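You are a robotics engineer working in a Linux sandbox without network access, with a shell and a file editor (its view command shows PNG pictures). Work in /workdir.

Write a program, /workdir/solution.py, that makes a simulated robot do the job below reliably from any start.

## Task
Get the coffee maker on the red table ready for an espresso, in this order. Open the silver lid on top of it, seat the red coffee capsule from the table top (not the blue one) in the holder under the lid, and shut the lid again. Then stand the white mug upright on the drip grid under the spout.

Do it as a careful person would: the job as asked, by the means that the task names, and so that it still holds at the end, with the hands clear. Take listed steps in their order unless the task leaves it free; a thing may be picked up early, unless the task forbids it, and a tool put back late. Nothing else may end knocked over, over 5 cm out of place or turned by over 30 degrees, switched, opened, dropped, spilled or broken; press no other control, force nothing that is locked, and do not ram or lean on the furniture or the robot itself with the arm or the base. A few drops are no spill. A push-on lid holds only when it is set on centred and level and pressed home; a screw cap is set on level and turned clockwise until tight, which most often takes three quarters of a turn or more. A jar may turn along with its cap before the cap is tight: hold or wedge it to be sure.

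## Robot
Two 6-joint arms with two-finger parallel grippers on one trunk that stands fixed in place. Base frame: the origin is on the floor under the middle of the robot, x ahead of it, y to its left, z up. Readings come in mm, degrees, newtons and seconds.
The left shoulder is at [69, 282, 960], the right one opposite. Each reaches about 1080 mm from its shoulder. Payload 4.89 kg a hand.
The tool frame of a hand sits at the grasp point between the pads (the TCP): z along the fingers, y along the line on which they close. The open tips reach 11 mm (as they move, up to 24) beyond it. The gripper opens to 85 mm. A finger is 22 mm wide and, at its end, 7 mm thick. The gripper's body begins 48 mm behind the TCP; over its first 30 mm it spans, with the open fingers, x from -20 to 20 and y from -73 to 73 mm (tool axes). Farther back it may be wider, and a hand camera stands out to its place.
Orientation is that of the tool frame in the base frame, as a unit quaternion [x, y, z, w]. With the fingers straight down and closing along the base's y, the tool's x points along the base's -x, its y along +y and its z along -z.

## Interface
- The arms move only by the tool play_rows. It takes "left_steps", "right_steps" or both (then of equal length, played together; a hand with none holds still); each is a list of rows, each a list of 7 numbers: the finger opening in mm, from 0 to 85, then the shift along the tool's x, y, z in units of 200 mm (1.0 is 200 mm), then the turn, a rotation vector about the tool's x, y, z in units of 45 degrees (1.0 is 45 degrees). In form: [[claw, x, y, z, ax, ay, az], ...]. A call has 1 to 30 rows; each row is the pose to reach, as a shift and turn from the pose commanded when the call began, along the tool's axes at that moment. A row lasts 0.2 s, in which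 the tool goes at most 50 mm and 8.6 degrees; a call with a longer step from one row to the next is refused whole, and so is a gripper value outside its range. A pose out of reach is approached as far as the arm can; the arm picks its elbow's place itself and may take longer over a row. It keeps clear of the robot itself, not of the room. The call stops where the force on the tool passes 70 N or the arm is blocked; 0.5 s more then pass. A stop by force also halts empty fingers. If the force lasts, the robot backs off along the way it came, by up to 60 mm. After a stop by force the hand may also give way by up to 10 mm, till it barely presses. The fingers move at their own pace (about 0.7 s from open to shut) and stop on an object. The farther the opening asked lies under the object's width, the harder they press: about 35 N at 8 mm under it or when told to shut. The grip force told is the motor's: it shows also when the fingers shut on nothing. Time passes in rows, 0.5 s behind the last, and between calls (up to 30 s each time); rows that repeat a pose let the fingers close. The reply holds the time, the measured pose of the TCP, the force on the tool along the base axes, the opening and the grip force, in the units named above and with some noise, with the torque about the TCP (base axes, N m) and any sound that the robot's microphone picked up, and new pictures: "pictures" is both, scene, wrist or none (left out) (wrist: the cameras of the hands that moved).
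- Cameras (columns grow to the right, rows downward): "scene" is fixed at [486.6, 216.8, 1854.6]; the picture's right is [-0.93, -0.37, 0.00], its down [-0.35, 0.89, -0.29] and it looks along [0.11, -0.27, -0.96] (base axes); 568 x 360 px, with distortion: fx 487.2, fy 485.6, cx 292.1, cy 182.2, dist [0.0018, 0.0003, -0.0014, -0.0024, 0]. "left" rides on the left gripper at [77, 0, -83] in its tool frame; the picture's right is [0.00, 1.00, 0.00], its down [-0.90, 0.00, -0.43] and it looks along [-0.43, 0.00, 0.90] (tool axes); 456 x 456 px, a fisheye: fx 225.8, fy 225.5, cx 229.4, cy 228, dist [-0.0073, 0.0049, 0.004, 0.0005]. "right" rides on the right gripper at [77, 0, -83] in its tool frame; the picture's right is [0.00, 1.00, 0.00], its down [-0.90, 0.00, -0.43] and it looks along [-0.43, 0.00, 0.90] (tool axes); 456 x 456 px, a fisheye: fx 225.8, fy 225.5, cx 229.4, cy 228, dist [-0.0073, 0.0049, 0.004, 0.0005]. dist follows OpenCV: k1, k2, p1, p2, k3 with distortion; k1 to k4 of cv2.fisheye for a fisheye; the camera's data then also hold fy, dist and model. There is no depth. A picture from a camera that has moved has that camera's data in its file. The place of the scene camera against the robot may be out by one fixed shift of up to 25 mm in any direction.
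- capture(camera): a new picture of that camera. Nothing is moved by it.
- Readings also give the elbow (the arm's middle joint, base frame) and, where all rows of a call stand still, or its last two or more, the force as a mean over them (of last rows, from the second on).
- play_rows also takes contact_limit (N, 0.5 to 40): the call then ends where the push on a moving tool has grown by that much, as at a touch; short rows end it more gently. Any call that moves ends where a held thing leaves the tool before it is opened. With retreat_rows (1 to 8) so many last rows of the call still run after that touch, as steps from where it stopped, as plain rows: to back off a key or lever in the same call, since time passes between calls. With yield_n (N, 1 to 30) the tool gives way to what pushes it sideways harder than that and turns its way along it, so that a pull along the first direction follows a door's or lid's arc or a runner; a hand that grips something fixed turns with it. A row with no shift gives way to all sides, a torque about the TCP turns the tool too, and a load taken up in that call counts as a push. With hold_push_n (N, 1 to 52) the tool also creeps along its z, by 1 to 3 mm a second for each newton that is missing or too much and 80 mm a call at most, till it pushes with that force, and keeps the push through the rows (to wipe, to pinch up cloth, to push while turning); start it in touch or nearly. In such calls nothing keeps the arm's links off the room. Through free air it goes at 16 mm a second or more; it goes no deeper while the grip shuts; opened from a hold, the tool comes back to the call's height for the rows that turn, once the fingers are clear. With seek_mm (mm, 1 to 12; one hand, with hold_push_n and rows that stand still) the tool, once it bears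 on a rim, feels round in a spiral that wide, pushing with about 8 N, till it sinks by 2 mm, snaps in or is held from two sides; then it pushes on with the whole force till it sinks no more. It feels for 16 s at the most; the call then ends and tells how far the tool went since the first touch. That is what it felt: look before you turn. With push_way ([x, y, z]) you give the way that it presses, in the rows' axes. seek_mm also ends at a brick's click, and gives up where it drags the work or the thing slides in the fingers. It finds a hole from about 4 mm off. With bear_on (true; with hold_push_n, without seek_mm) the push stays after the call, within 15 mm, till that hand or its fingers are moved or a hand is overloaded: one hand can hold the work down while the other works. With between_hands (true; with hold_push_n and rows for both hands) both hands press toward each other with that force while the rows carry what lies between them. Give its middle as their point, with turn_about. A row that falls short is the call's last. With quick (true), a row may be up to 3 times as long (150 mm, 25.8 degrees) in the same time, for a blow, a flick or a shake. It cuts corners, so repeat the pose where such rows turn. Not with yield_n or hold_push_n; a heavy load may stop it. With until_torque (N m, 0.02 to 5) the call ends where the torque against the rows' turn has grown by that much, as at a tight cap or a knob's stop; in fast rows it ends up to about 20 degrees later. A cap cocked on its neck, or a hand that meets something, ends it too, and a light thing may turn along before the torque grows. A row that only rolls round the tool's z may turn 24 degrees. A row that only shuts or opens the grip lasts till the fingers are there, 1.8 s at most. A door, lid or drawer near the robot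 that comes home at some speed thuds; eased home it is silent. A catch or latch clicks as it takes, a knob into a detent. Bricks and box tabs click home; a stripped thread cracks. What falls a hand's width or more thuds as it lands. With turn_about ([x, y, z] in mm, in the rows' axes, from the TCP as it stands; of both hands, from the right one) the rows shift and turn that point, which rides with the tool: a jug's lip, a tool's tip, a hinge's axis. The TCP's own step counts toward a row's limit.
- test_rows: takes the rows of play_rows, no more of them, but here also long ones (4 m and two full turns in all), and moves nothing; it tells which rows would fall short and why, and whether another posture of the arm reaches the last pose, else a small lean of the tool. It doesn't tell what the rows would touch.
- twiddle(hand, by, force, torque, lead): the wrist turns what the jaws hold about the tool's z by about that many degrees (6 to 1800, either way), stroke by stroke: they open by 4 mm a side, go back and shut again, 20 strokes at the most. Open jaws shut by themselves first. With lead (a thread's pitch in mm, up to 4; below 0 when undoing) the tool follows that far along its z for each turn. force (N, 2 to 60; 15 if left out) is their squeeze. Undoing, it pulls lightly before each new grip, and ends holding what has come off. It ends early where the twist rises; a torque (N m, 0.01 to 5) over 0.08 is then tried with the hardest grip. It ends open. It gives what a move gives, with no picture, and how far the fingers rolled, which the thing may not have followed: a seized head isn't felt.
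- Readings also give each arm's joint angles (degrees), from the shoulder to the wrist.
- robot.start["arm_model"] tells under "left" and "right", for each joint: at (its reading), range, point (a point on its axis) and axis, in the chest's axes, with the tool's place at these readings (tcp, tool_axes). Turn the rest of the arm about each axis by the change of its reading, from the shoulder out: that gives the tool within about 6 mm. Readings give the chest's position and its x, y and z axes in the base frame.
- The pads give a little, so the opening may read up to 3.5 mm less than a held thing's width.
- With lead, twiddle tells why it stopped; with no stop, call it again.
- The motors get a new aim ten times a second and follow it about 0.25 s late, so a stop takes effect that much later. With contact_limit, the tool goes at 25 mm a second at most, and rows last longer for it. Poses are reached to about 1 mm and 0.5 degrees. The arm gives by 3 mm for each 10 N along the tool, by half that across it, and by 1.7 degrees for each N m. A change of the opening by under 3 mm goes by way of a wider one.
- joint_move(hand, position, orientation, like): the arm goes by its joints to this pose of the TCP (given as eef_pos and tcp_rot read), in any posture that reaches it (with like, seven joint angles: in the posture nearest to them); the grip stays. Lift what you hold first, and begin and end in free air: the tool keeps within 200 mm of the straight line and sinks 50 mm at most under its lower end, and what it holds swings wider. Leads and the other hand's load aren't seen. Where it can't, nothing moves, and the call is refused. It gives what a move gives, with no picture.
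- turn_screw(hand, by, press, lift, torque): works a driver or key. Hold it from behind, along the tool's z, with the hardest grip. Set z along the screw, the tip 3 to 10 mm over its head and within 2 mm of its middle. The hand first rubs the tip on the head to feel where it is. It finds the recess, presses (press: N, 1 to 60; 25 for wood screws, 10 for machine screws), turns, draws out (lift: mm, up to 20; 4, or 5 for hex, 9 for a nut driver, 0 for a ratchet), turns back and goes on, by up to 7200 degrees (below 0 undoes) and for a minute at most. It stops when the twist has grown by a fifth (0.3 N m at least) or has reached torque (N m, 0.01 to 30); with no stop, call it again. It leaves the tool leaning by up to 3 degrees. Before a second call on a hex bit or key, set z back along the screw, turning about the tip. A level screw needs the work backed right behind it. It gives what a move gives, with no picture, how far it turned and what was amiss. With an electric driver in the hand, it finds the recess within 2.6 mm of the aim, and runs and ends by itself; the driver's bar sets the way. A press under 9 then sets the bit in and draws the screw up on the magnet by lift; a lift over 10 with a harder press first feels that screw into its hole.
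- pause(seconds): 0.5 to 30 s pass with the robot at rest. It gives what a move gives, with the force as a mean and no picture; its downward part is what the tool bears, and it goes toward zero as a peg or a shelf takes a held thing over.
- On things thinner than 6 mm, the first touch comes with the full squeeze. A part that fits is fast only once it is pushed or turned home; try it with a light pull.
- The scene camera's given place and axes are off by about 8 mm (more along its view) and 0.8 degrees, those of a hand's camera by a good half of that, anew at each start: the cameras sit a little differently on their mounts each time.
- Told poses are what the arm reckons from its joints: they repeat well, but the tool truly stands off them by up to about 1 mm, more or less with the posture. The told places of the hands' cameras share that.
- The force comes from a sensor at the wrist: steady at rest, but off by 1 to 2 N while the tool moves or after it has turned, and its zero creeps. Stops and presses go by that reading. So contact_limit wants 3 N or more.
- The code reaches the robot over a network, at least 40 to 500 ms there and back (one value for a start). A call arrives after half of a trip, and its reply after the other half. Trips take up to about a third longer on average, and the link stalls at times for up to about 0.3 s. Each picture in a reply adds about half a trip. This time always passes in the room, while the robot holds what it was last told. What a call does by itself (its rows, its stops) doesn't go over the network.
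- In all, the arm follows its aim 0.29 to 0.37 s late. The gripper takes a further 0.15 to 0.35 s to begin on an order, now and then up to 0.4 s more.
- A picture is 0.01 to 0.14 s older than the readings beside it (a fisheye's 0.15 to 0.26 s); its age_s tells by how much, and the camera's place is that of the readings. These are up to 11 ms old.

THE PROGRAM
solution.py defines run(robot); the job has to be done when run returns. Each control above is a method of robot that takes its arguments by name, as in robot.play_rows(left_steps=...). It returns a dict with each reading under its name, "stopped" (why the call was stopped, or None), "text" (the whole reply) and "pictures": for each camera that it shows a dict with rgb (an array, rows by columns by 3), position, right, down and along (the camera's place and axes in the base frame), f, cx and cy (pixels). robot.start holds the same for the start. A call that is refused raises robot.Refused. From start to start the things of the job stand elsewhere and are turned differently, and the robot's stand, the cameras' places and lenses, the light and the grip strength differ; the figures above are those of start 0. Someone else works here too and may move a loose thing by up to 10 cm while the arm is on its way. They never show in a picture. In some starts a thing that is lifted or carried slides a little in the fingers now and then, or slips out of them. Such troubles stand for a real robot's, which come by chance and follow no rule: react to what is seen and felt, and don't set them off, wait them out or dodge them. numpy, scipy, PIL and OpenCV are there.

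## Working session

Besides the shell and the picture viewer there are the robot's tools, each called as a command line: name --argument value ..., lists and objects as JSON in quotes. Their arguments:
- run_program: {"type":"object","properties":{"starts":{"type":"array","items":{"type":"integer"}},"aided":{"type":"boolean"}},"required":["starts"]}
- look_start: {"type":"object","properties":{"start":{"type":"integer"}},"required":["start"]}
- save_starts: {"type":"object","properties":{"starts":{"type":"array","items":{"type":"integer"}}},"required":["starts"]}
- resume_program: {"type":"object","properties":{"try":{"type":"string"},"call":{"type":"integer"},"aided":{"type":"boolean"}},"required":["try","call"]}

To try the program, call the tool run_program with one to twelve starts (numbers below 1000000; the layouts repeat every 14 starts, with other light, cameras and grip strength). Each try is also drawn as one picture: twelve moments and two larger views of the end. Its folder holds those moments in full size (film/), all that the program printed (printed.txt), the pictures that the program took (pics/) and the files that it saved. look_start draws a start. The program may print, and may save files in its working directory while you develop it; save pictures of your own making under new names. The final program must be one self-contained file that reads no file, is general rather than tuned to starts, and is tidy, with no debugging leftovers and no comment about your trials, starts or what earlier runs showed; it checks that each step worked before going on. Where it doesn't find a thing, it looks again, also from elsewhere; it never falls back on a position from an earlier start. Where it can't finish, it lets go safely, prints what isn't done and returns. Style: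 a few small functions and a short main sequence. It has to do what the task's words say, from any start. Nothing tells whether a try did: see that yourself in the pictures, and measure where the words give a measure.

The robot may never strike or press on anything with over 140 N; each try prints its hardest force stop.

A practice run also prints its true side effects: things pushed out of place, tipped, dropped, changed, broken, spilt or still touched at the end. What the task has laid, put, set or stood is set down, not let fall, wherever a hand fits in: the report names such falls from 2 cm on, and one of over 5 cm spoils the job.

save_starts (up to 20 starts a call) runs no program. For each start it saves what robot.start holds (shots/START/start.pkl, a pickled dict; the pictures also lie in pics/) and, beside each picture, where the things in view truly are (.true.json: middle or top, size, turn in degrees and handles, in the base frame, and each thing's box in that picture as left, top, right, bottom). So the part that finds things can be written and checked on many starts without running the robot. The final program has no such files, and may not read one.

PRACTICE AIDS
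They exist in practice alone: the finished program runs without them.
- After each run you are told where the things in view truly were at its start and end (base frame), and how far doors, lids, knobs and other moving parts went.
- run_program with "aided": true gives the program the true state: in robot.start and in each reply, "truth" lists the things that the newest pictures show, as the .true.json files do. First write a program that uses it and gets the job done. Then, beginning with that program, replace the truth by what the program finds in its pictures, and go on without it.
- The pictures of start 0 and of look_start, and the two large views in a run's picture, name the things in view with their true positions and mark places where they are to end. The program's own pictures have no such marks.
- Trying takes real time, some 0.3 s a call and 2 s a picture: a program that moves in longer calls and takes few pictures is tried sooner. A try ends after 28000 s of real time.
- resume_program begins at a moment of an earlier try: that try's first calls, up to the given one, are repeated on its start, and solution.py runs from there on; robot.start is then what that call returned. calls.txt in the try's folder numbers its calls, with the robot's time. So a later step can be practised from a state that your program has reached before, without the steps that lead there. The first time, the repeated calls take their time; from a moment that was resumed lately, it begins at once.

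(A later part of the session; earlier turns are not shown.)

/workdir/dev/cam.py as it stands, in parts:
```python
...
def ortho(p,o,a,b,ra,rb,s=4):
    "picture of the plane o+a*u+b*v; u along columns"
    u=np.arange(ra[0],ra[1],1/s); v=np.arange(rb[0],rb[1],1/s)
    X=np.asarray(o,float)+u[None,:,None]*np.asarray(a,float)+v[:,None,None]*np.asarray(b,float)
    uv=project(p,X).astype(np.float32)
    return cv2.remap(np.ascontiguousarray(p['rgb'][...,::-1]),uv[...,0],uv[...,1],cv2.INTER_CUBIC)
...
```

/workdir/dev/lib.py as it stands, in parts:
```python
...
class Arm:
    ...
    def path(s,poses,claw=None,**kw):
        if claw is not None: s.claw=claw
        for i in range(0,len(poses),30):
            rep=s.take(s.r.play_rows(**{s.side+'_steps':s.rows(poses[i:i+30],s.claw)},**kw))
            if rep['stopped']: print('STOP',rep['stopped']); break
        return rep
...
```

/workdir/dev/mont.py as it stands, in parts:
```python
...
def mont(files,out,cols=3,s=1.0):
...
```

View /workdir/v/all_scene.png

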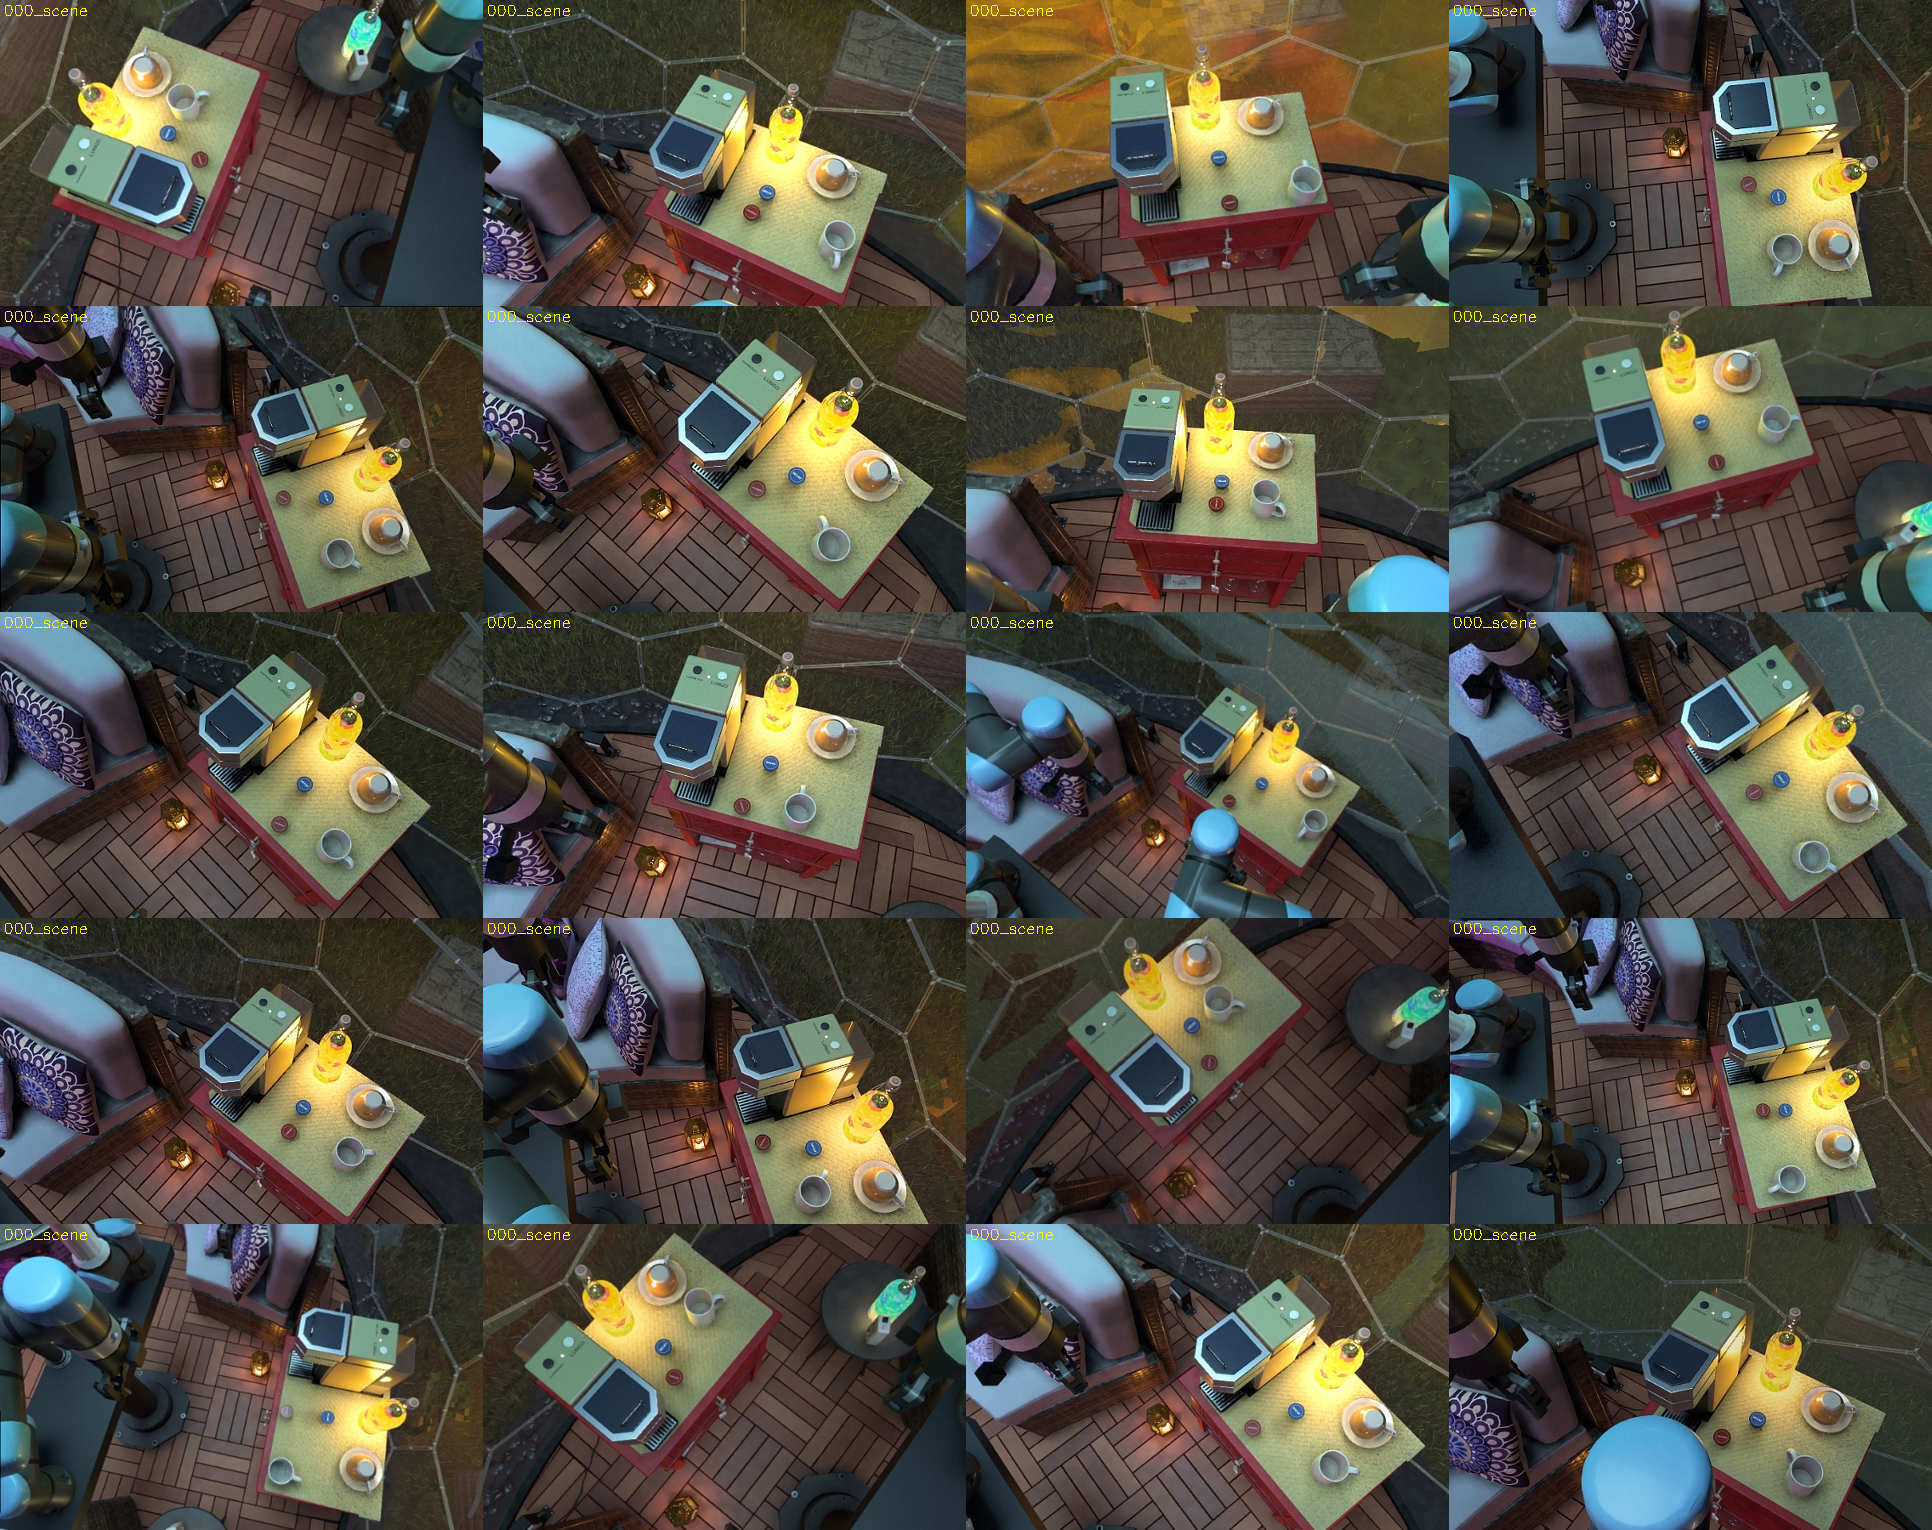

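```bash
cd /workdir; cat > dev/data.py <<'E'
import pickle,glob,numpy as np
def log(n,run='009'): return pickle.load(open(f'/workdir/runs/{run}_start{n}/log.pkl','rb'))
STARTS=[0,1,2,3,4,5,7,8,9,10,11,13]
def tagged(L,*tags): return [p for p in L if p['tag'] in tags]
def true(L,name,upto=None):
    for p in L:
        for t in p['truth'] or []:
            if t['name']==name: return t
E
python3 - <<'E'
import sys; sys.path.insert(0,'dev')
from data import *; from mont import mont
L=log(3); print([p['tag'] for p in L])
mont([p['rgb'][...,::-1].copy() for p in L[:12]],'v/a.png',4,1.0)
E
```

```text
['calR', 'calR', 'calR', 'calR', 'table', 'calL', 'calL', 'calL', 'ajar', 'ajar2', 'open', 'capTop', 'capPre', 'capAt', 'capGrip', 'capHeld', 'capHeld', 'capHeld', 'capHeld', 'capHeld', 'capIn', 'seated', 'seatedL', 'closing', 'closing', 'closing', 'pressed', 'shut', 'mugTop', 'mugPre', 'mugGrip', 'mugHeld', 'mugHeld', 'mugHeld', 'mugHeld', 'mugTop', 'mugSide', 'mugGrip2', 'mugHeld2', 'mugHeld2', 'mugHeld2', 'mugHeld2', 'mugOut', 'mugEnd', 'end']
```

View /workdir/v/a.png

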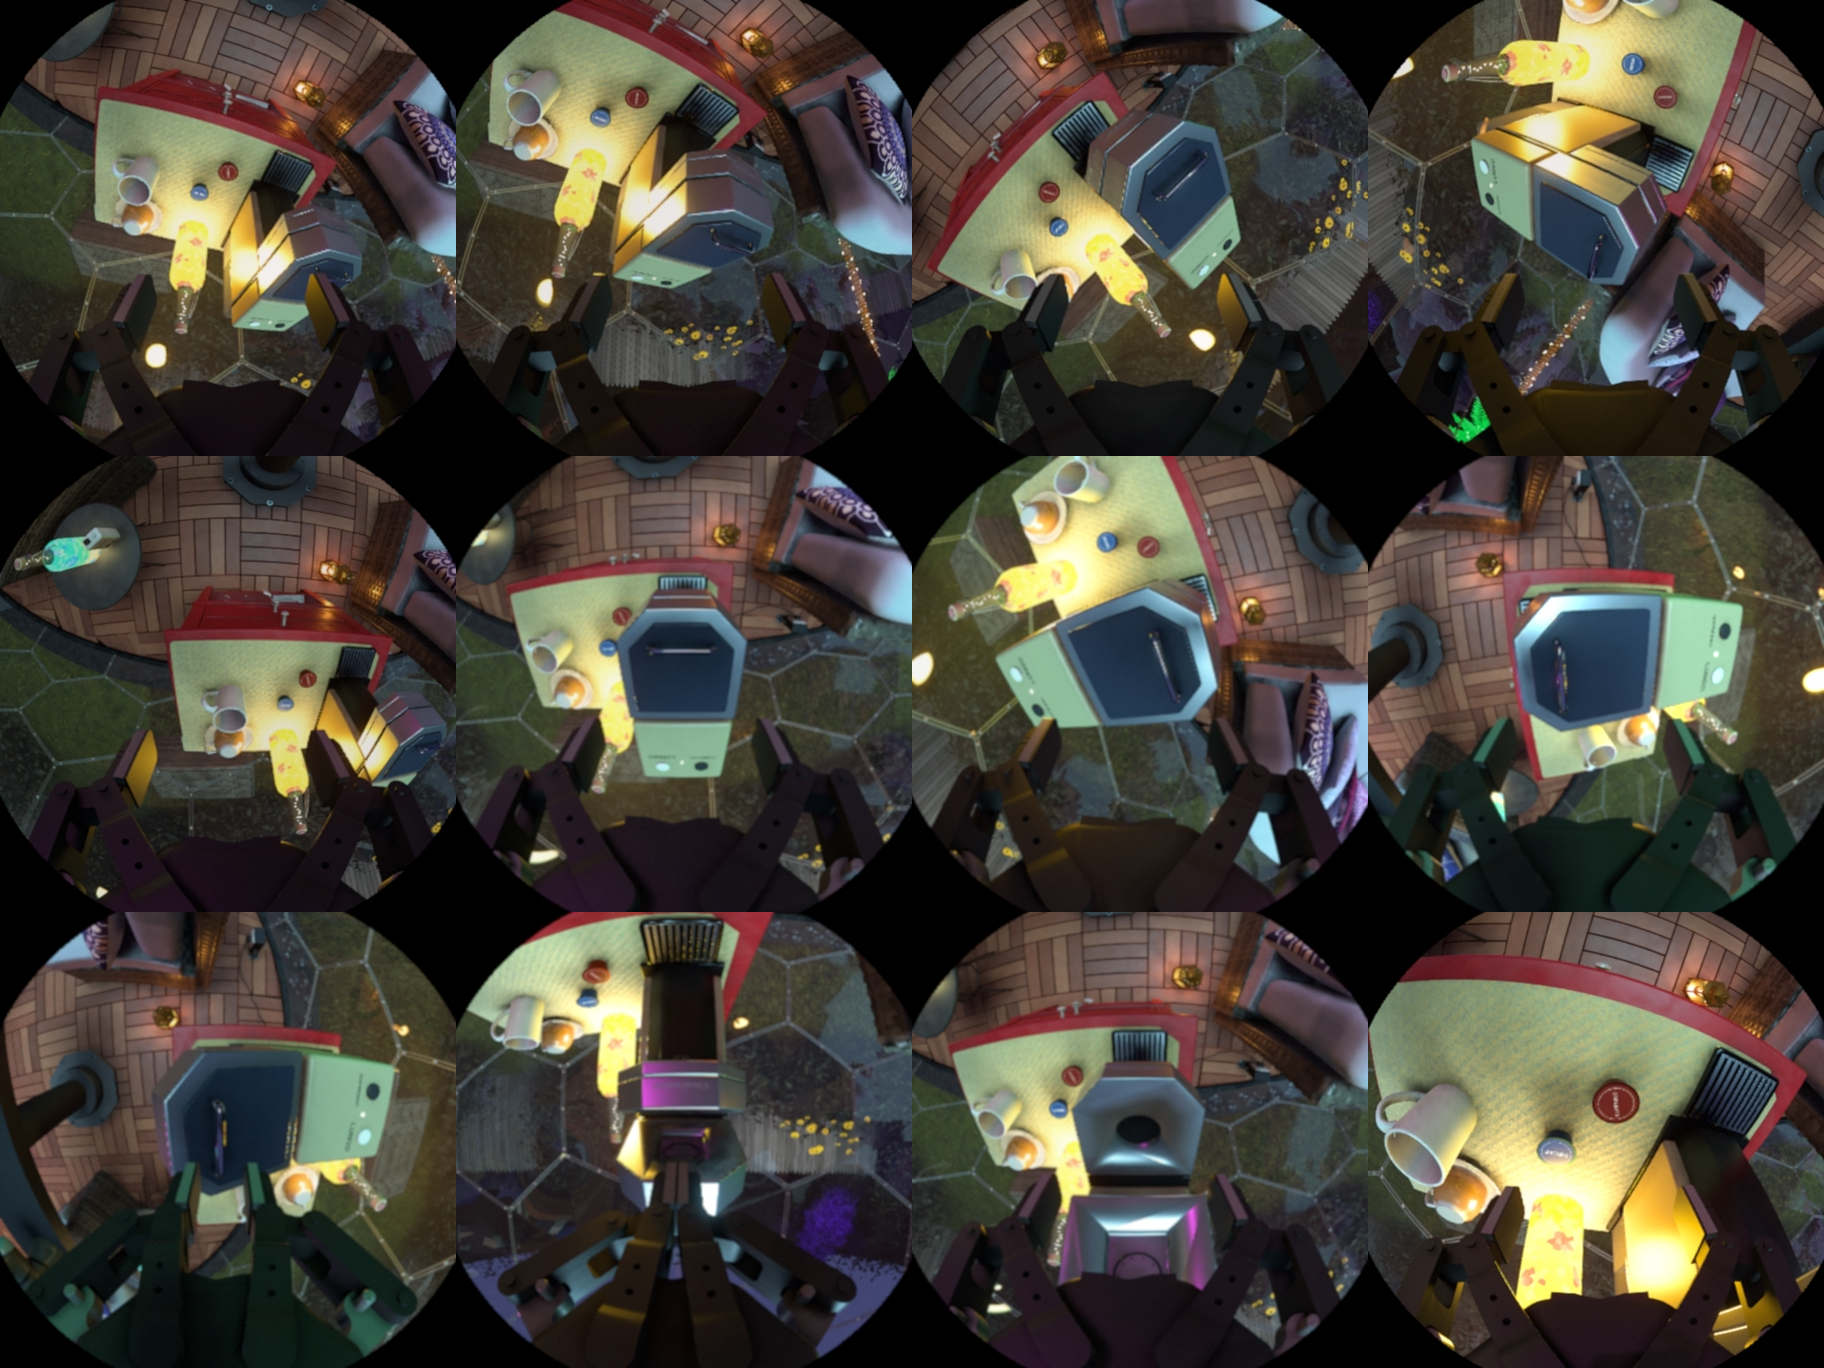

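```bash
cd /workdir; python3 - <<'E'
import sys; sys.path.insert(0,'dev')
from data import *; from mont import mont; from cam import *
ims=[]
for n in [0,5,10]:
    L=log(n); piv=np.array(true(L,'coffee maker lid')['pivot'])
    for p in [tagged(L,'calR')[1],tagged(L,'calR')[2]]+tagged(L,'calL'):
        ims.append(ortho(p,piv+[0,0,2],[0,-1,0],[-1,0,0],(-75,75),(-135,150),2.4))
mont(ims,'v/a.png',5,1.0)
E
```

```text
(no output)
```

View /workdir/v/a.png

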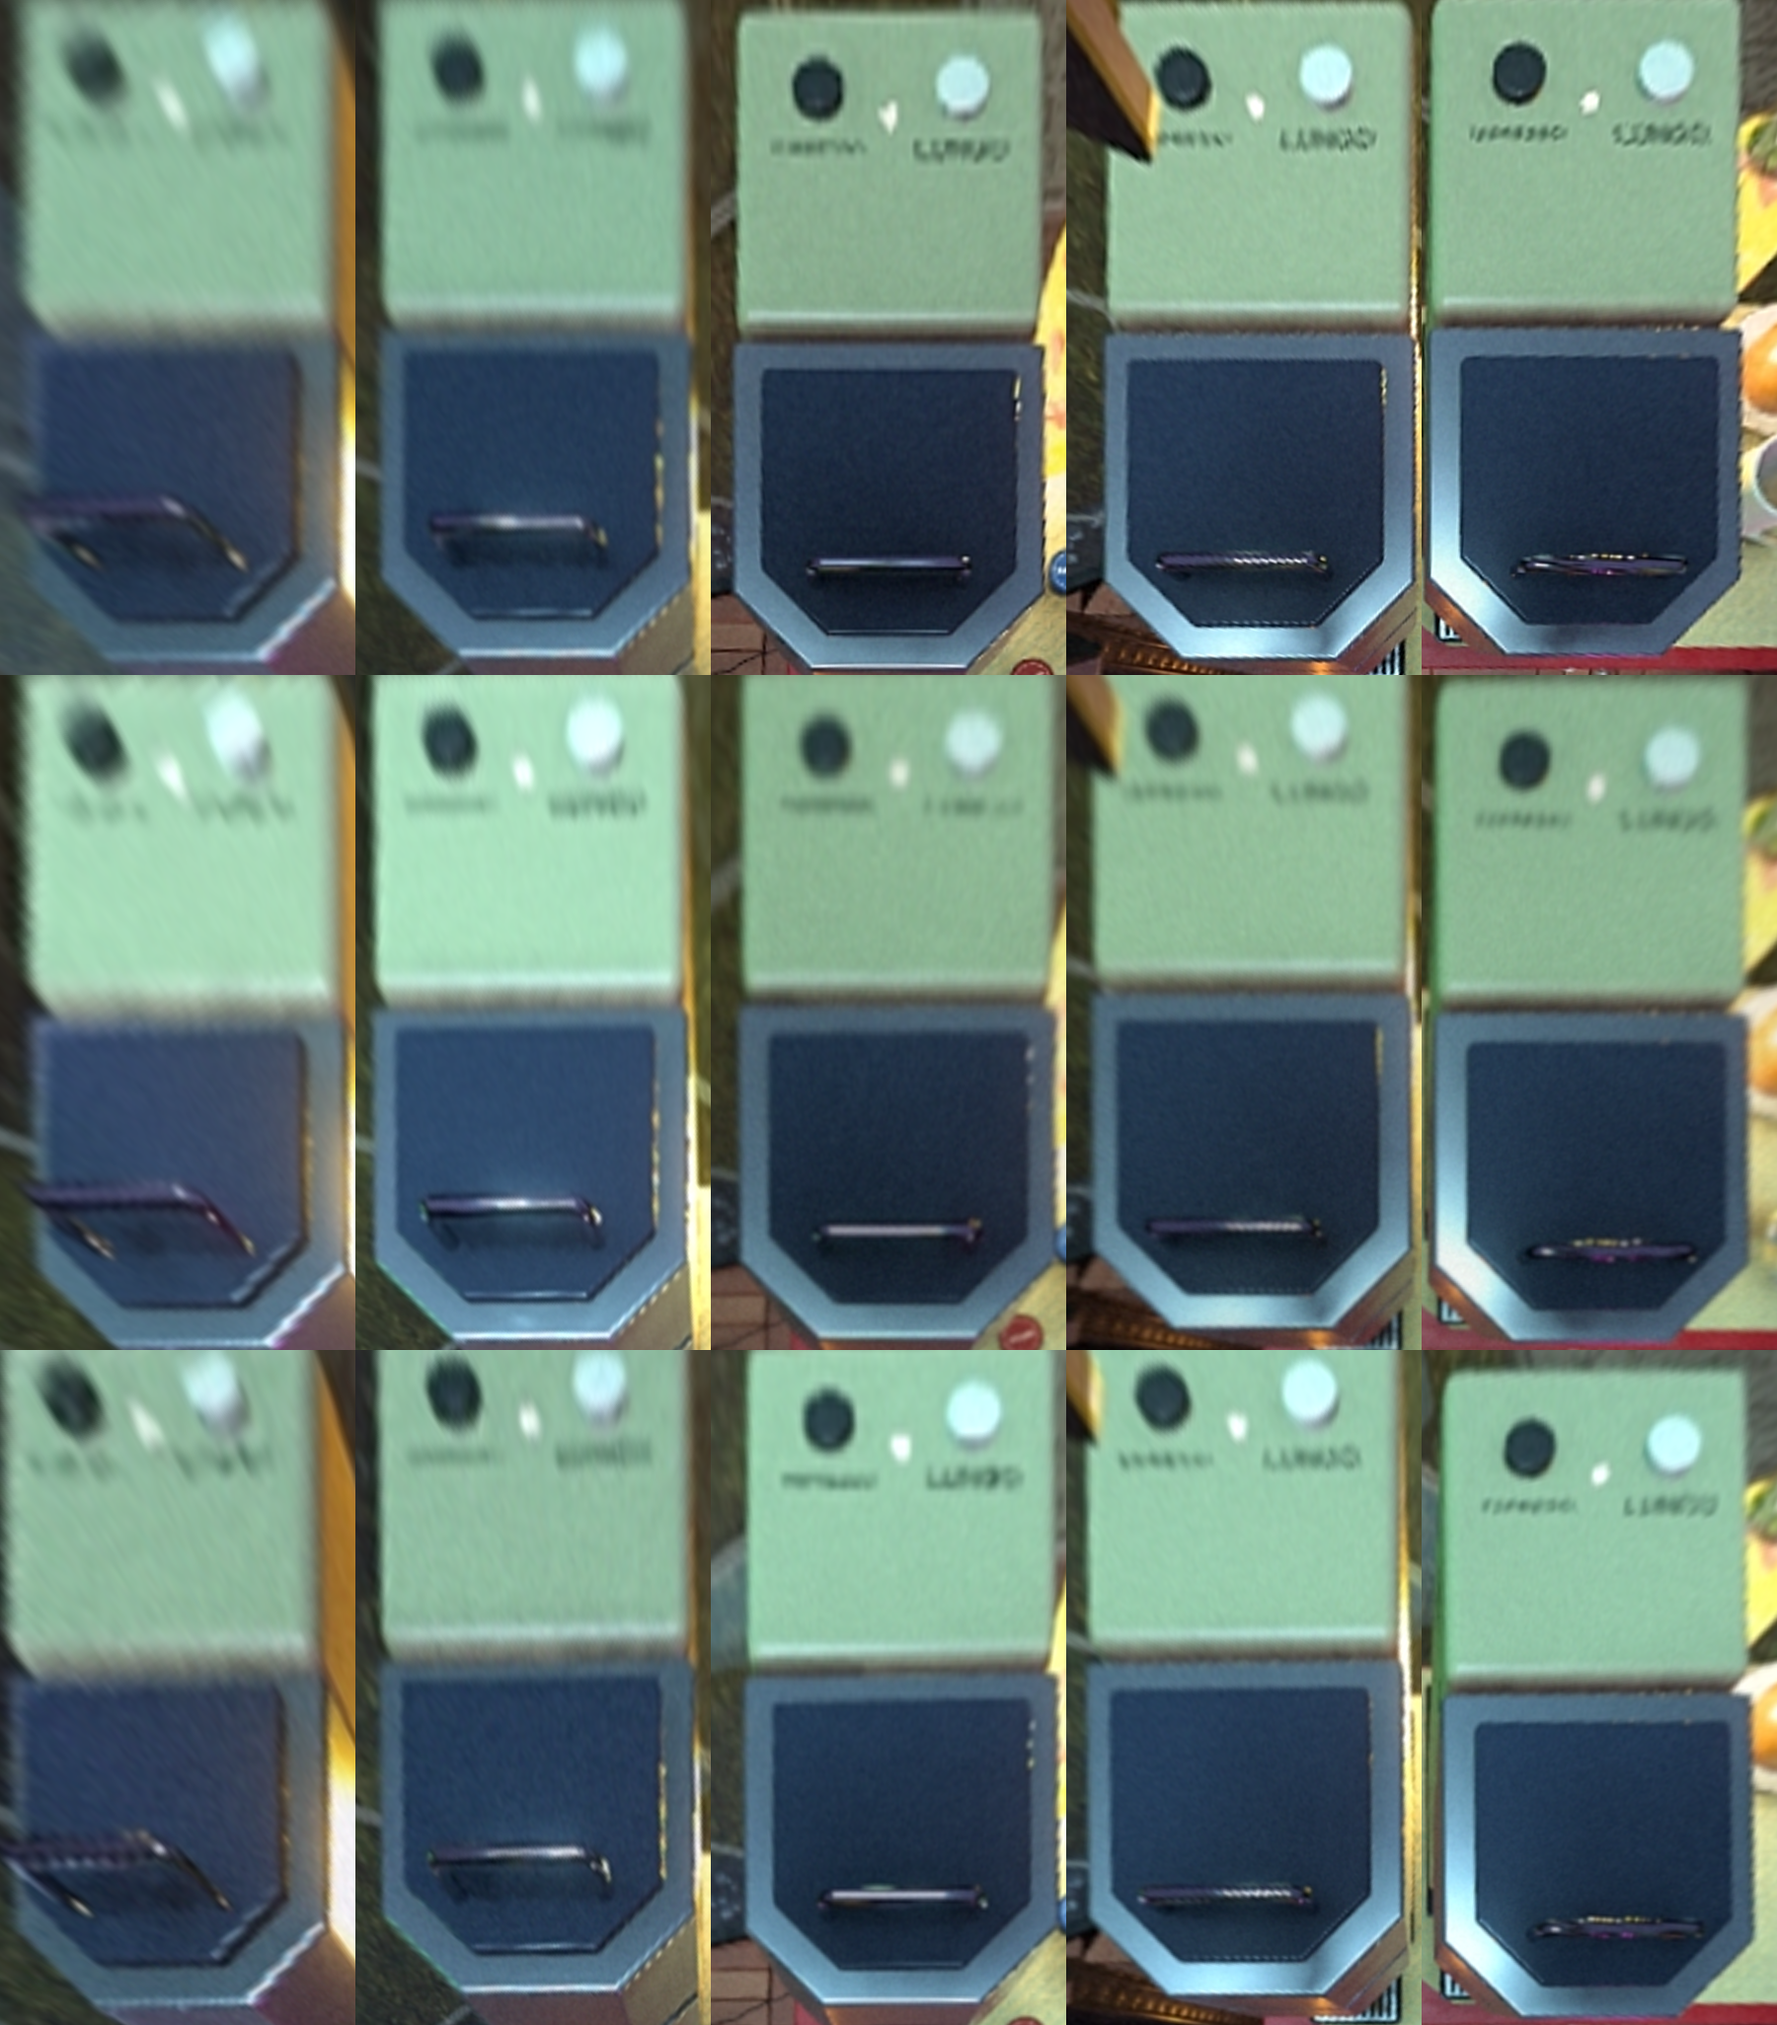

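```bash
cd /workdir; cat dev/t.py | head -30; grep -n "test_rows" -r dev | head; ls runs/009_start3 runs/009_start3/pics | head -30; cat runs/009_start3/calls.txt | head -12; cat > dev/see.py <<'E'
import cv2
import numpy as np
from scipy.optimize import least_squares
from scipy.spatial.transform import Rotation

X, Y, Z = np.eye(3)

def turn(axis, degrees):
    return Rotation.from_rotvec(np.radians(degrees) * axis).as_matrix()

class Frame:
    def __init__(self, origin, yaw=0.0):
        self.origin, self.yaw, self.axes = np.array(origin, float), yaw, turn(Z, yaw)
    def to_base(self, points):
        return self.origin + np.asarray(points) @ self.axes.T
    def from_base(self, points):
        return (np.asarray(points) - self.origin) @ self.axes

class View:
    def __init__(self, picture, mount=None):
        self.data = picture
        self.mount = np.zeros(6) if mount is None else mount
        self.image = cv2.GaussianBlur(np.asarray(picture['rgb'], np.float32), (0, 0), 0.7)
    def pose(self, mount=None):
        mount = self.mount if mount is None else mount
        axes = np.array([self.data[k] for k in ('right', 'down', 'along')])
        return self.data['position'] + mount[:3] @ axes, Rotation.from_rotvec(mount[3:], degrees=True).as_matrix() @ axes
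    def project(self, points, mount=None):
        place, axes = self.pose(mount)
        x, y, z = np.moveaxis((points - place) @ axes.T, -1, 0)
        k = self.data['dist']
        if self.data['model'] == 'fisheye':
            r = np.hypot(x, y) + 1e-9
            angle = np.arctan2(r, z)
            scale = angle * np.polyval([*k[3::-1], 1], angle ** 2) / r
        else:
            z = np.maximum(z, 1)
            scale = np.polyval([k[1], k[0], 1], (x * x + y * y) / z ** 2) / z
        return np.stack([self.data['f'] * scale * x + self.data['cx'], self.data['fy'] * scale * y + self.data['cy']], -1)
    def colours(self, points):
        pixels = self.project(points).astype(np.float32)
        return cv2.remap(self.image, pixels, None, cv2.INTER_LINEAR)

def lattice(frame, span, step):
    ticks = np.arange(-span, span + step / 2, step)
    return frame.to_base(ticks[:, None, None] * X + ticks[None, :, None] * Y)

PLATE = np.array([(-20, 51), (-20, -51), (-102, -51), (-129, -25), (-129, 25), (-102, 51)], float)

def top_template(step):
    x, y = np.meshgrid(np.arange(-140, 141, step), np.arange(-60, 61, step), indexing='ij')
    t = np.full(x.shape + (3,), (95, 115, 135), np.float32)
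    t[(x > 0) & (x < 135)] = (140, 185, 145)
    t[x >= 135] = (70, 70, 60)
    t[(x < -20) & (x > -129) & (abs(y) < 51) & (abs(y) - x < 153)] = (30, 45, 70)
    t[np.hypot(x - 108, y - 30) < 11] = (35, 45, 50)
    t[np.hypot(x - 108, y + 30) < 11] = (200, 230, 240)
    return cv2.GaussianBlur(t, (0, 0), 0.7)

def match_top(view, around, span, heights, yaws, step):
    template = top_template(step)
    best = (-1, None)
    for height in heights:
        for yaw in yaws:
            points = lattice(Frame([*around[:2], height], yaw), span, step)
            score = cv2.matchTemplate(view.colours(points), template, cv2.TM_CCOEFF_NORMED)
            _, peak, _, (col, row) = cv2.minMaxLoc(score)
            if peak > best[0]:
                best = (peak, Frame(points[row + len(template) // 2, col + template.shape[1] // 2], yaw))
    return best
E
python3 - <<'E'
import sys,time,json; sys.path.insert(0,'dev')
from see import *; from data import *
np.set_printoptions(precision=1, suppress=True, linewidth=160)
for n in range(20):
    s=pickle.load(open(f'shots/{n}/start.pkl','rb'))
    piv=[t for t in json.load(open(f'shots/{n}/pics/000_scene.true.json'))['things'] if 'lid' in t['name']][0]['pivot']
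    out=[]
    for c in ['scene','left','right']:
        t=time.time(); sc,f=match_top(View(s['pictures'][c]),[800,50],600,range(850,1200,35),range(-48,49,8),5)
        out.append('%s %.2f %s %d'%(c,sc,f.origin-piv,f.yaw))
    print(n,' | '.join(out),'%.1fs'%(time.time()-t))
E
```

```text
import sys; sys.path.insert(0,'dev')
from cam import *; from mont import mont
P=pickle.load(open('runs/005_start9/e4.pkl','rb'))
piv=np.array([845,185,1024.])
def G(p,o,a,b,ra,rb,s,gam=1): 
    im=ortho(p,o,a,b,ra,rb,s); im=(255*(im/255.)**gam).astype(np.uint8); return grid(im,ra,rb,s)
ims=[G(P[i],[560,120,1150],[1,0,0],[0,0,-1],(-110,110),(-170,40),3,.5) for i in (0,1,2)]
ims+=[G(P[i],piv+[0,0,-292],[1,0,0],[0,-1,0],(-170,50),(-100,110),3,.5) for i in (4,7)]
ims+=[G(P[4],piv+[0,0,-292],[1,0,0],[0,0,-1],(-170,50),(-210,10),3,.5)]
ims+=[G(P[8],[770,-89,721],[1,0,0],[0,0,-1],(-70,110),(-120,20),3.5,1)]
ims+=[G(P[6],piv+[-30,0,-292],[0,1,0],[0,0,-1],(-110,110),(-210,10),3,.4)]
ims+=[G(P[5],piv+[0,0,-292],[1,0,0],[0,-1,0],(-170,50),(-100,110),3,.5)]
mont(ims,'v/a.png',3)
runs/009_start3:
calls.txt
film
film.png
log.pkl
pics
printed.txt
solution.py

runs/009_start3/pics:
000_left.json
000_left.png
000_right.json
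000_right.png
000_scene.json
000_scene.png
002_right.json
002_right.png
004_right.json
004_right.png
007_right.json
007_right.png
010_right.json
010_right.png
012_right.json
012_right.png
015_left.json
015_left.png
018_left.json
018_left.png
1 2.6 s play_rows
2 2.9 s capture
3 5.0 s play_rows
4 5.3 s capture
5 8.7 s play_rows
6 9.0 s capture
7 14.3 s play_rows
8 14.6 s capture
9 19.1 s play_rows
10 19.4 s capture
11 22.4 s play_rows
12 22.7 s capture
0 scene 0.82 [ 30. -25. -34.] 0 | left 0.82 [0. 0. 1.] 0 | right 0.81 [ -84.9 -112.2 -139. ] -48 1.2s
1 scene 0.90 [-20.  15.   1.] 0 | left 0.85 [ 279.   -46.7 -174. ] -8 | right 0.80 [ -64.5 -111.4 -174. ] -48 1.2s
2 scene 0.89 [5. 5. 1.] 0 | left 0.82 [  83.8 -769.1  106. ] 48 | right 0.80 [-195.5 -169.6    1. ] -48 1.2s
3 scene 0.78 [-128.1 -274.  -174. ] 16 | left 0.85 [-5.  0.  1.] 0 | right 0.81 [ -67.1 -109.5 -139. ] -48 1.2s
4 scene 0.81 [ 35.  55. -69.] 0 | left 0.92 [0. 0. 1.] 0 | right 0.82 [-166.2 -149.9  -34. ] -48 1.2s
5 scene 0.79 [-146.6 -227.5 -174. ] 8 | left 0.92 [ 5. -5.  1.] 0 | right 0.81 [-191.2 -271.3 -174. ] 16 1.2s
6 scene 0.91 [10. 20.  1.] 0 | left 0.82 [  78.9 -529.9  141. ] 48 | right 0.84 [183.3 126.1   1. ] -48 1.2s
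7 scene 0.86 [ 30.  20. -34.] 0 | left 0.92 [0. 0. 1.] 0 | right 0.81 [-147.9 -140.2  -69. ] -48 1.2s
8 scene 0.83 [ 10.  45. -34.] 0 | left 0.91 [15. -5.  1.] 0 | right 0.80 [ -71.2 -103.9 -174. ] -48 1.2s
9 scene 0.88 [ 15.  20. -34.] 0 | left 0.88 [ 45. -10. -34.] 0 | right 0.80 [ -58.9 -828.3 -139. ] -40 1.2s
10 scene 0.90 [ 30.  25. -34.] 0 | left 0.92 [ 5. -5.  1.] 0 | right 0.81 [-235.1 -274.7 -104. ] 16 1.2s
11 scene 0.77 [-292.7 -348.4 -104. ] 48 | left 0.83 [ 55. -10. -34.] 0 | right 0.80 [-176.  -160.5    1. ] -48 1.2s
12 scene 0.85 [ 15.   0. -34.] 0 | left 0.91 [0. 0. 1.] 0 | right 0.82 [-189.9 -148.2  -34. ] -48 1.2s
13 scene 0.87 [ 30.   5. -34.] 0 | left 0.90 [-5. -5.  1.] 0 | right 0.80 [ -80.8 -101.7 -139. ] -48 1.2s
14 scene 0.77 [-132.9 -239.  -174. ] 16 | left 0.85 [ 221.9  -14.5 -174. ] -8 | right 0.82 [ -95.7 -115.1 -139. ] -48 1.2s
15 scene 0.84 [  5.  25. -34.] 0 | left 0.80 [ 306.9   -7.8 -174. ] -16 | right 0.82 [-212.1 -156.8  -34. ] -48 1.2s
16 scene 0.80 [  25.  100. -139.] 0 | left 0.92 [10.  0.  1.] 0 | right 0.81 [-108.2 -124.6 -139. ] -48 1.1s
17 scene 0.80 [ 35.   0. -69.] 0 | left 0.91 [-5. -5.  1.] 0 | right 0.80 [ -49.3 -106.9 -174. ] -48 1.1s
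18 scene 0.80 [ 40.   5. -69.] 0 | left 0.92 [ 10. -10.   1.] 0 | right 0.82 [-198.5 -158.8  -34. ] -48 1.0s
19 scene 0.90 [20.  0.  1.] 0 | left 0.90 [-5. -5.  1.] 0 | right 0.82 [ -77.9 -112.5 -139. ] -48 1.0s
```

```bash
cd /workdir; python3 - <<'E'
import re
s=open('dev/see.py').read()
i=s.index('def top_template')
s=s[:i]+'''def top_features(rgb, step):
    green = np.clip(rgb[..., 1] - np.maximum(rgb[..., 0], rgb[..., 2]), 0, 30)
    light = np.log(rgb[..., 2] + 30)
    return green, light - cv2.GaussianBlur(light, (0, 0), 12 / step)

def top_template(step):
    x, y = np.meshgrid(np.arange(-160, 161, step), np.arange(-80, 81, step), indexing='ij')
    t = np.full(x.shape + (3,), 80, np.float32)
    t[(x < -8) & (x > -141) & (abs(y) < 62) & (abs(y) - x < 172)] = (115, 135, 155)
    t[(x < -20) & (x > -129) & (abs(y) < 51) & (abs(y) - x < 153)] = (30, 45, 70)
    t[(x > -2) & (x < 130) & (abs(y) < 61)] = (140, 185, 145)
    t[np.hypot(x - 100, y - 30) < 11] = (35, 45, 50)
    t[np.hypot(x - 100, y + 30) < 11] = (210, 235, 240)
    return top_features(cv2.GaussianBlur(t, (0, 0), 0.7), step)

def match_top(view, around, span, heights, yaws, step):
    templates = top_template(step)
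    rows, cols = templates[0].shape
    best = (-1, None)
    for height in heights:
        for yaw in yaws:
            points = lattice(Frame([*around[:2], height], yaw), span, step)
            score = sum(cv2.matchTemplate(f, t, cv2.TM_CCOEFF_NORMED) for f, t in zip(top_features(view.colours(points), step), templates)) / 2
            _, peak, _, (col, row) = cv2.minMaxLoc(score)
            if peak > best[0]:
                best = (peak, Frame(points[row + rows // 2, col + cols // 2], yaw))
    return best
'''
open('dev/see.py','w').write(s)
E
cat > dev/t1.py <<'E'
import sys,time,json; sys.path.insert(0,'dev')
from see import *; from data import *
np.set_printoptions(precision=1, suppress=True, linewidth=160)
for n in range(20):
    s=pickle.load(open(f'shots/{n}/start.pkl','rb'))
    piv=[t for t in json.load(open(f'shots/{n}/pics/000_scene.true.json'))['things'] if 'lid' in t['name']][0]['pivot']
    out=[]
    for c in ['scene','left','right']:
        t=time.time(); sc,f=match_top(View(s['pictures'][c]),[800,50],600,range(860,1200,30),range(-48,49,6),5)
        out.append('%s %.2f %s %d'%(c,sc,f.origin-piv,f.yaw))
    print(n,' | '.join(out),'%.1fs'%(time.time()-t))
E
python3 dev/t1.py
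```

```text
0 scene 0.82 [  0. -10.  46.] 0 | left 0.62 [-20.  10.  16.] 0 | right 0.63 [ 230. -425.  136.] 0 0.9s
1 scene 0.79 [-45.  -5.  46.] 0 | left 0.66 [255. -40. 166.] 0 | right 0.59 [-466.7  185.8  136. ] 42 0.9s
2 scene 0.77 [-30.   0.  46.] 0 | left 0.65 [ 360.6 -167.8   46. ] 6 | right 0.61 [-123.5  124.   -44. ] 42 0.9s
3 scene 0.83 [ 15. -10.  16.] 0 | left 0.62 [ 445. -125.   76.] 0 | right 0.61 [ 400. -385.  -44.] 0 0.8s
4 scene 0.85 [ 5. 15. 16.] 0 | left 0.74 [-25.   0.  16.] 0 | right 0.61 [348.9 203.  -14. ] -36 0.9s
5 scene 0.82 [-5.  5. 46.] 0 | left 0.74 [-15.   0.  16.] 0 | right 0.67 [ 385. -530.  166.] 0 1.0s
6 scene 0.77 [-5. 15. 16.] 0 | left 0.61 [  -0.8 -220.3  166. ] 6 | right 0.62 [ 225. -545.   46.] 0 1.0s
7 scene 0.86 [-15.  15.  46.] 0 | left 0.75 [-25.   0.  16.] 0 | right 0.64 [ 236.6 -422.1  136. ] 6 1.0s
8 scene 0.84 [-20.  15.  46.] 0 | left 0.72 [-10.  -5.  16.] 0 | right 0.65 [ 330. -510.  106.] 0 1.0s
9 scene 0.84 [-10.   5.  16.] 0 | left 0.65 [240. -85. 166.] 0 | right 0.63 [ 315. -590.   76.] 0 1.0s
10 scene 0.83 [-5. -5. 46.] 0 | left 0.71 [-20.   0.  16.] 0 | right 0.62 [-408.  289.   76.] 48 1.0s
11 scene 0.83 [ 15. -15.  46.] 0 | left 0.63 [308.9 -58.1 106. ] 6 | right 0.60 [362.3  -2.5 136. ] 24 0.9s
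12 scene 0.81 [-10. -20.  16.] 0 | left 0.72 [-25.   5.  16.] 0 | right 0.62 [325.  -5. 166.] 0 0.9s
13 scene 0.85 [ 10. -25.  16.] 0 | left 0.74 [-25.  -5.  16.] 0 | right 0.63 [ 325. -515.   46.] 0 1.1s
14 scene 0.86 [10.  0. 16.] 0 | left 0.64 [ 345.2 -164.9   76. ] 6 | right 0.62 [ 380.6  311.4 -164. ] 6 0.9s
15 scene 0.84 [-25. -15.  46.] 0 | left 0.65 [ 290. -175.  106.] 0 | right 0.63 [  95.5 -462.2  106. ] 6 0.9s
16 scene 0.85 [-10.  10.  16.] 0 | left 0.71 [-10.   5.  16.] 0 | right 0.65 [ 263.5 -534.9   46. ] 6 0.9s
17 scene 0.85 [-10.  -5.  46.] 0 | left 0.71 [-25.   0.  16.] 0 | right 0.60 [  45. -190.  166.] 0 1.0s
18 scene 0.86 [ 10. -20.  16.] 0 | left 0.66 [-15.  -5.  16.] 0 | right 0.61 [-446.4  170.2  -14. ] 30 0.9s
19 scene 0.77 [10. -5. 16.] 0 | left 0.71 [-25.  -5.  16.] 0 | right 0.65 [-487.8  193.5  166. ] 36 0.9s
```

```bash
cd /workdir; cat >> dev/see.py <<'E'

def polygon(corners, height, spacing=5):
    "points along a counter-clockwise outline with outward normals"
    rows = []
    for a, b in zip(corners, np.roll(corners, -1, 0)):
        length = np.linalg.norm(b - a)
        along = (b - a) / length
        rows += [[*(a + along * s), height, along[1], -along[0], 0] for s in np.arange(4, length - 3, spacing)]
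    return np.array(rows)

def circle(centre, radius, sign=1, count=24):
    angles = np.linspace(0, 2 * np.pi, count, endpoint=False)[:, None]
    outward = np.cos(angles) * X + np.sin(angles) * Y
    return np.hstack([centre + radius * outward, sign * outward])

def trace(view, frame, outline, channel, reach):
    "where the channel rises most steeply across each outline point: pixel, image normal, found"
    points, normals = frame.to_base(outline[:, :3]), outline[:, 3:] @ frame.axes.T
    offsets = np.arange(-reach - 2, reach + 2.1, 0.25)
    profile = view.colours(points[:, None] + offsets[:, None] * normals[:, None]) @ np.float32(channel)
    rise = gaussian_filter1d(np.log(np.maximum(profile, 0) + 60), 3, axis=1, order=1)[:, 8:-8]
    peak = rise.argmax(1)
    pixels = view.project(points + offsets[peak + 8, None] * normals)
    along = view.project(points + np.cross(Z, normals)) - view.project(points)
    across = along[:, ::-1] * [1, -1] / np.linalg.norm(along, axis=1, keepdims=True)
    found = (rise.max(1) > 0.006) & (peak > 0) & (peak < rise.shape[1] - 1)
    return pixels, across, found
E
sed -i 's/^from scipy.optimize/from scipy.ndimage import gaussian_filter1d\nfrom scipy.optimize/' dev/see.py
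cat > dev/t2.py <<'E'
import sys,time,json; sys.path.insert(0,'dev')
from see import *; from data import *; from mont import mont
np.set_printoptions(precision=2, suppress=True, linewidth=170)
def model(d):
    xb,w,xc,xf,wf,bx,by,br,bz,pz,br2=d
    pl=np.array([(xb,-w),(xb,w),(xc,w),(xf,wf),(xf,-wf),(xc,-w)])
    rows=[]
    for (a,b),n in zip(zip(pl,np.roll(pl,-1,0)),[20,16,7,10,7,16]):
        al=(b-a)/np.linalg.norm(b-a)
        rows+=[[*(a+(b-a)*s),pz,al[1],-al[0],0] for s in np.linspace(.12,.88,n)]
    return np.vstack([rows,circle([bx,by,bz],br,1,12),circle([bx,-by,bz],br2,-1,12)])
d0=np.array([-19,53,-102,-130,25,104,30,11,4,2,11.])
CH=[0,.3,.7]
D=[]
for n in STARTS:
    L=log(n); piv=np.array(true(L,'coffee maker lid')['pivot'])
    D.append((piv,tagged(L,'calL'),tagged(L,'calR')[1:]))
def fit_one(piv,pl,pr,d,q=None):
    o=model(d); mounts=np.zeros((2,6)) if q is None else q.copy()
    views=[(View(p,mounts[0]),0) for p in pl]+[(View(p,mounts[1]),1) for p in pr]
    f=Frame(piv)
    for reach in ([10,7,4,2.5] if q is None else [2.5]):
        T=[trace(v,f,o,CH,reach) for v,_ in views]
        def res(x):
            m=x.reshape(2,6)
            return np.concatenate([(((v.project(f.to_base(o[:,:3]),m[k])-px)*ac).sum(1))[ok] for (v,k),(px,ac,ok) in zip(views,T)]+[x/np.tile([3,3,3,.3,.3,.3],2)*.3])
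        r=least_squares(res,mounts.ravel(),loss='cauchy',f_scale=reach/6); mounts[:]=r.x.reshape(2,6)
    return mounts,views,T,f,r
S=[fit_one(*x,d0) for x in D]
d=d0
for it in range(3):
    def res(x):
        o=model(x[:11]); out=[]
        for i,(m,views,T,f,_) in enumerate(S):
            m=x[11+12*i:23+12*i].reshape(2,6); P=f.to_base(o[:,:3])
            out+=[(((v.project(P,m[k])-px)*ac).sum(1))[ok] for (v,k),(px,ac,ok) in zip(views,T)]+[m.ravel()/np.tile([3,3,3,.3,.3,.3],2)*.5]
        return np.concatenate(out)
    r=least_squares(res,np.r_[d,np.concatenate([s[0].ravel() for s in S])],loss='cauchy',f_scale=.5,max_nfev=12)
    d=r.x[:11]; print(d,np.median(abs(r.fun)))
    S=[fit_one(*x,d,r.x[11+12*i:23+12*i].reshape(2,6)) for i,x in enumerate(D)]
for n,s in zip(STARTS,S): print(n,s[0].ravel(),'%.2f'%np.median(abs(s[4].fun)))
ims=[]
for i in (0,5,9):
    m,views,T,f,_=S[i]
    for (v,k),(px,ac,ok) in zip(views,T):
        im=cv2.resize(v.data['rgb'][...,::-1],None,fx=3,fy=3,interpolation=cv2.INTER_CUBIC)
        P=v.project(f.to_base(model(d)[:,:3]))
        for p,q,o in zip(P,px,ok):
            cv2.circle(im,tuple(int(x) for x in p*3+1),1,(0,255,0),-1)
            if o: cv2.circle(im,tuple(int(x) for x in q*3+1),1,(0,0,255),-1)
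        c=(P.max(0)+P.min(0))*1.5; im=cv2.getRectSubPix(im,(640,640),tuple(c)); ims.append(im)
mont(ims[:6]+ims[9:12],'v/a.png',3,1)
E
time python3 dev/t2.py
```

```text
[ -16.47   54.08 -100.89 -129.19   25.97  103.66   30.44   10.12    4.58    2.91   10.86] 0.22349358709583694
[ -15.87   54.34 -101.12 -129.47   26.21  101.7    30.33   10.11    6.02    3.46   10.95] 0.24335998685589888
[ -15.8    54.35 -101.06 -129.41   26.18  100.29   30.17   10.26    6.44    3.39   11.01] 0.24706169948770693
0 [ 0.72  4.99  0.44 -0.06  0.12  0.15 -0.07  0.51 -4.45 -0.06  0.19 -0.11] 0.23
1 [-4.02  3.58  0.02  0.25 -0.73 -0.35 -2.51  2.83 -4.44 -0.42 -0.46 -0.85] 0.24
2 [  2.44   2.   -12.28   0.46   0.2    0.06   0.37   6.6   -7.83  -0.65   0.25  -0.43] 0.30
3 [ 4.57  4.35 -8.67 -0.13 -0.11 -0.19  0.82 -0.06 -1.62 -0.78  0.42 -0.59] 0.25
4 [ 1.17 -0.04 -5.38 -0.04 -0.17 -0.26 -2.66  0.06 -0.23  0.31 -0.12 -0.26] 0.24
5 [ 2.83  3.13  0.84 -0.45 -0.24 -0.16 -2.    4.5   1.64 -0.41 -0.14 -0.28] 0.24
7 [ 1.79 -0.34 -4.03 -0.07  0.14 -0.15 -4.68  2.01 -6.86 -0.57 -0.77  0.25] 0.27
8 [-1.24  2.54 -2.23 -0.53 -0.56  0.14 -0.71  3.07  1.03  0.3   0.37  0.01] 0.24
9 [-1.27  4.94 -4.97 -0.2  -0.53  0.04  0.81  3.92 -6.52 -0.34 -0.19  0.28] 0.20
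10 [ 3.43 -0.7  -2.44 -0.17 -0.44 -0.56 -3.72 -0.48 -7.95 -0.56  0.13 -0.44] 0.25
11 [  1.33  -4.52 -16.85   0.03  -0.57  -0.16   7.58   3.68  -5.29  -0.24   0.63   0.18] 0.38
13 [-0.63  5.59 -2.67 -0.25 -0.51  0.31  2.74  7.87 -5.16 -0.91  0.25 -0.68] 0.22
real	0m23.550s
user	0m29.023s
sys	0m0.556s
```

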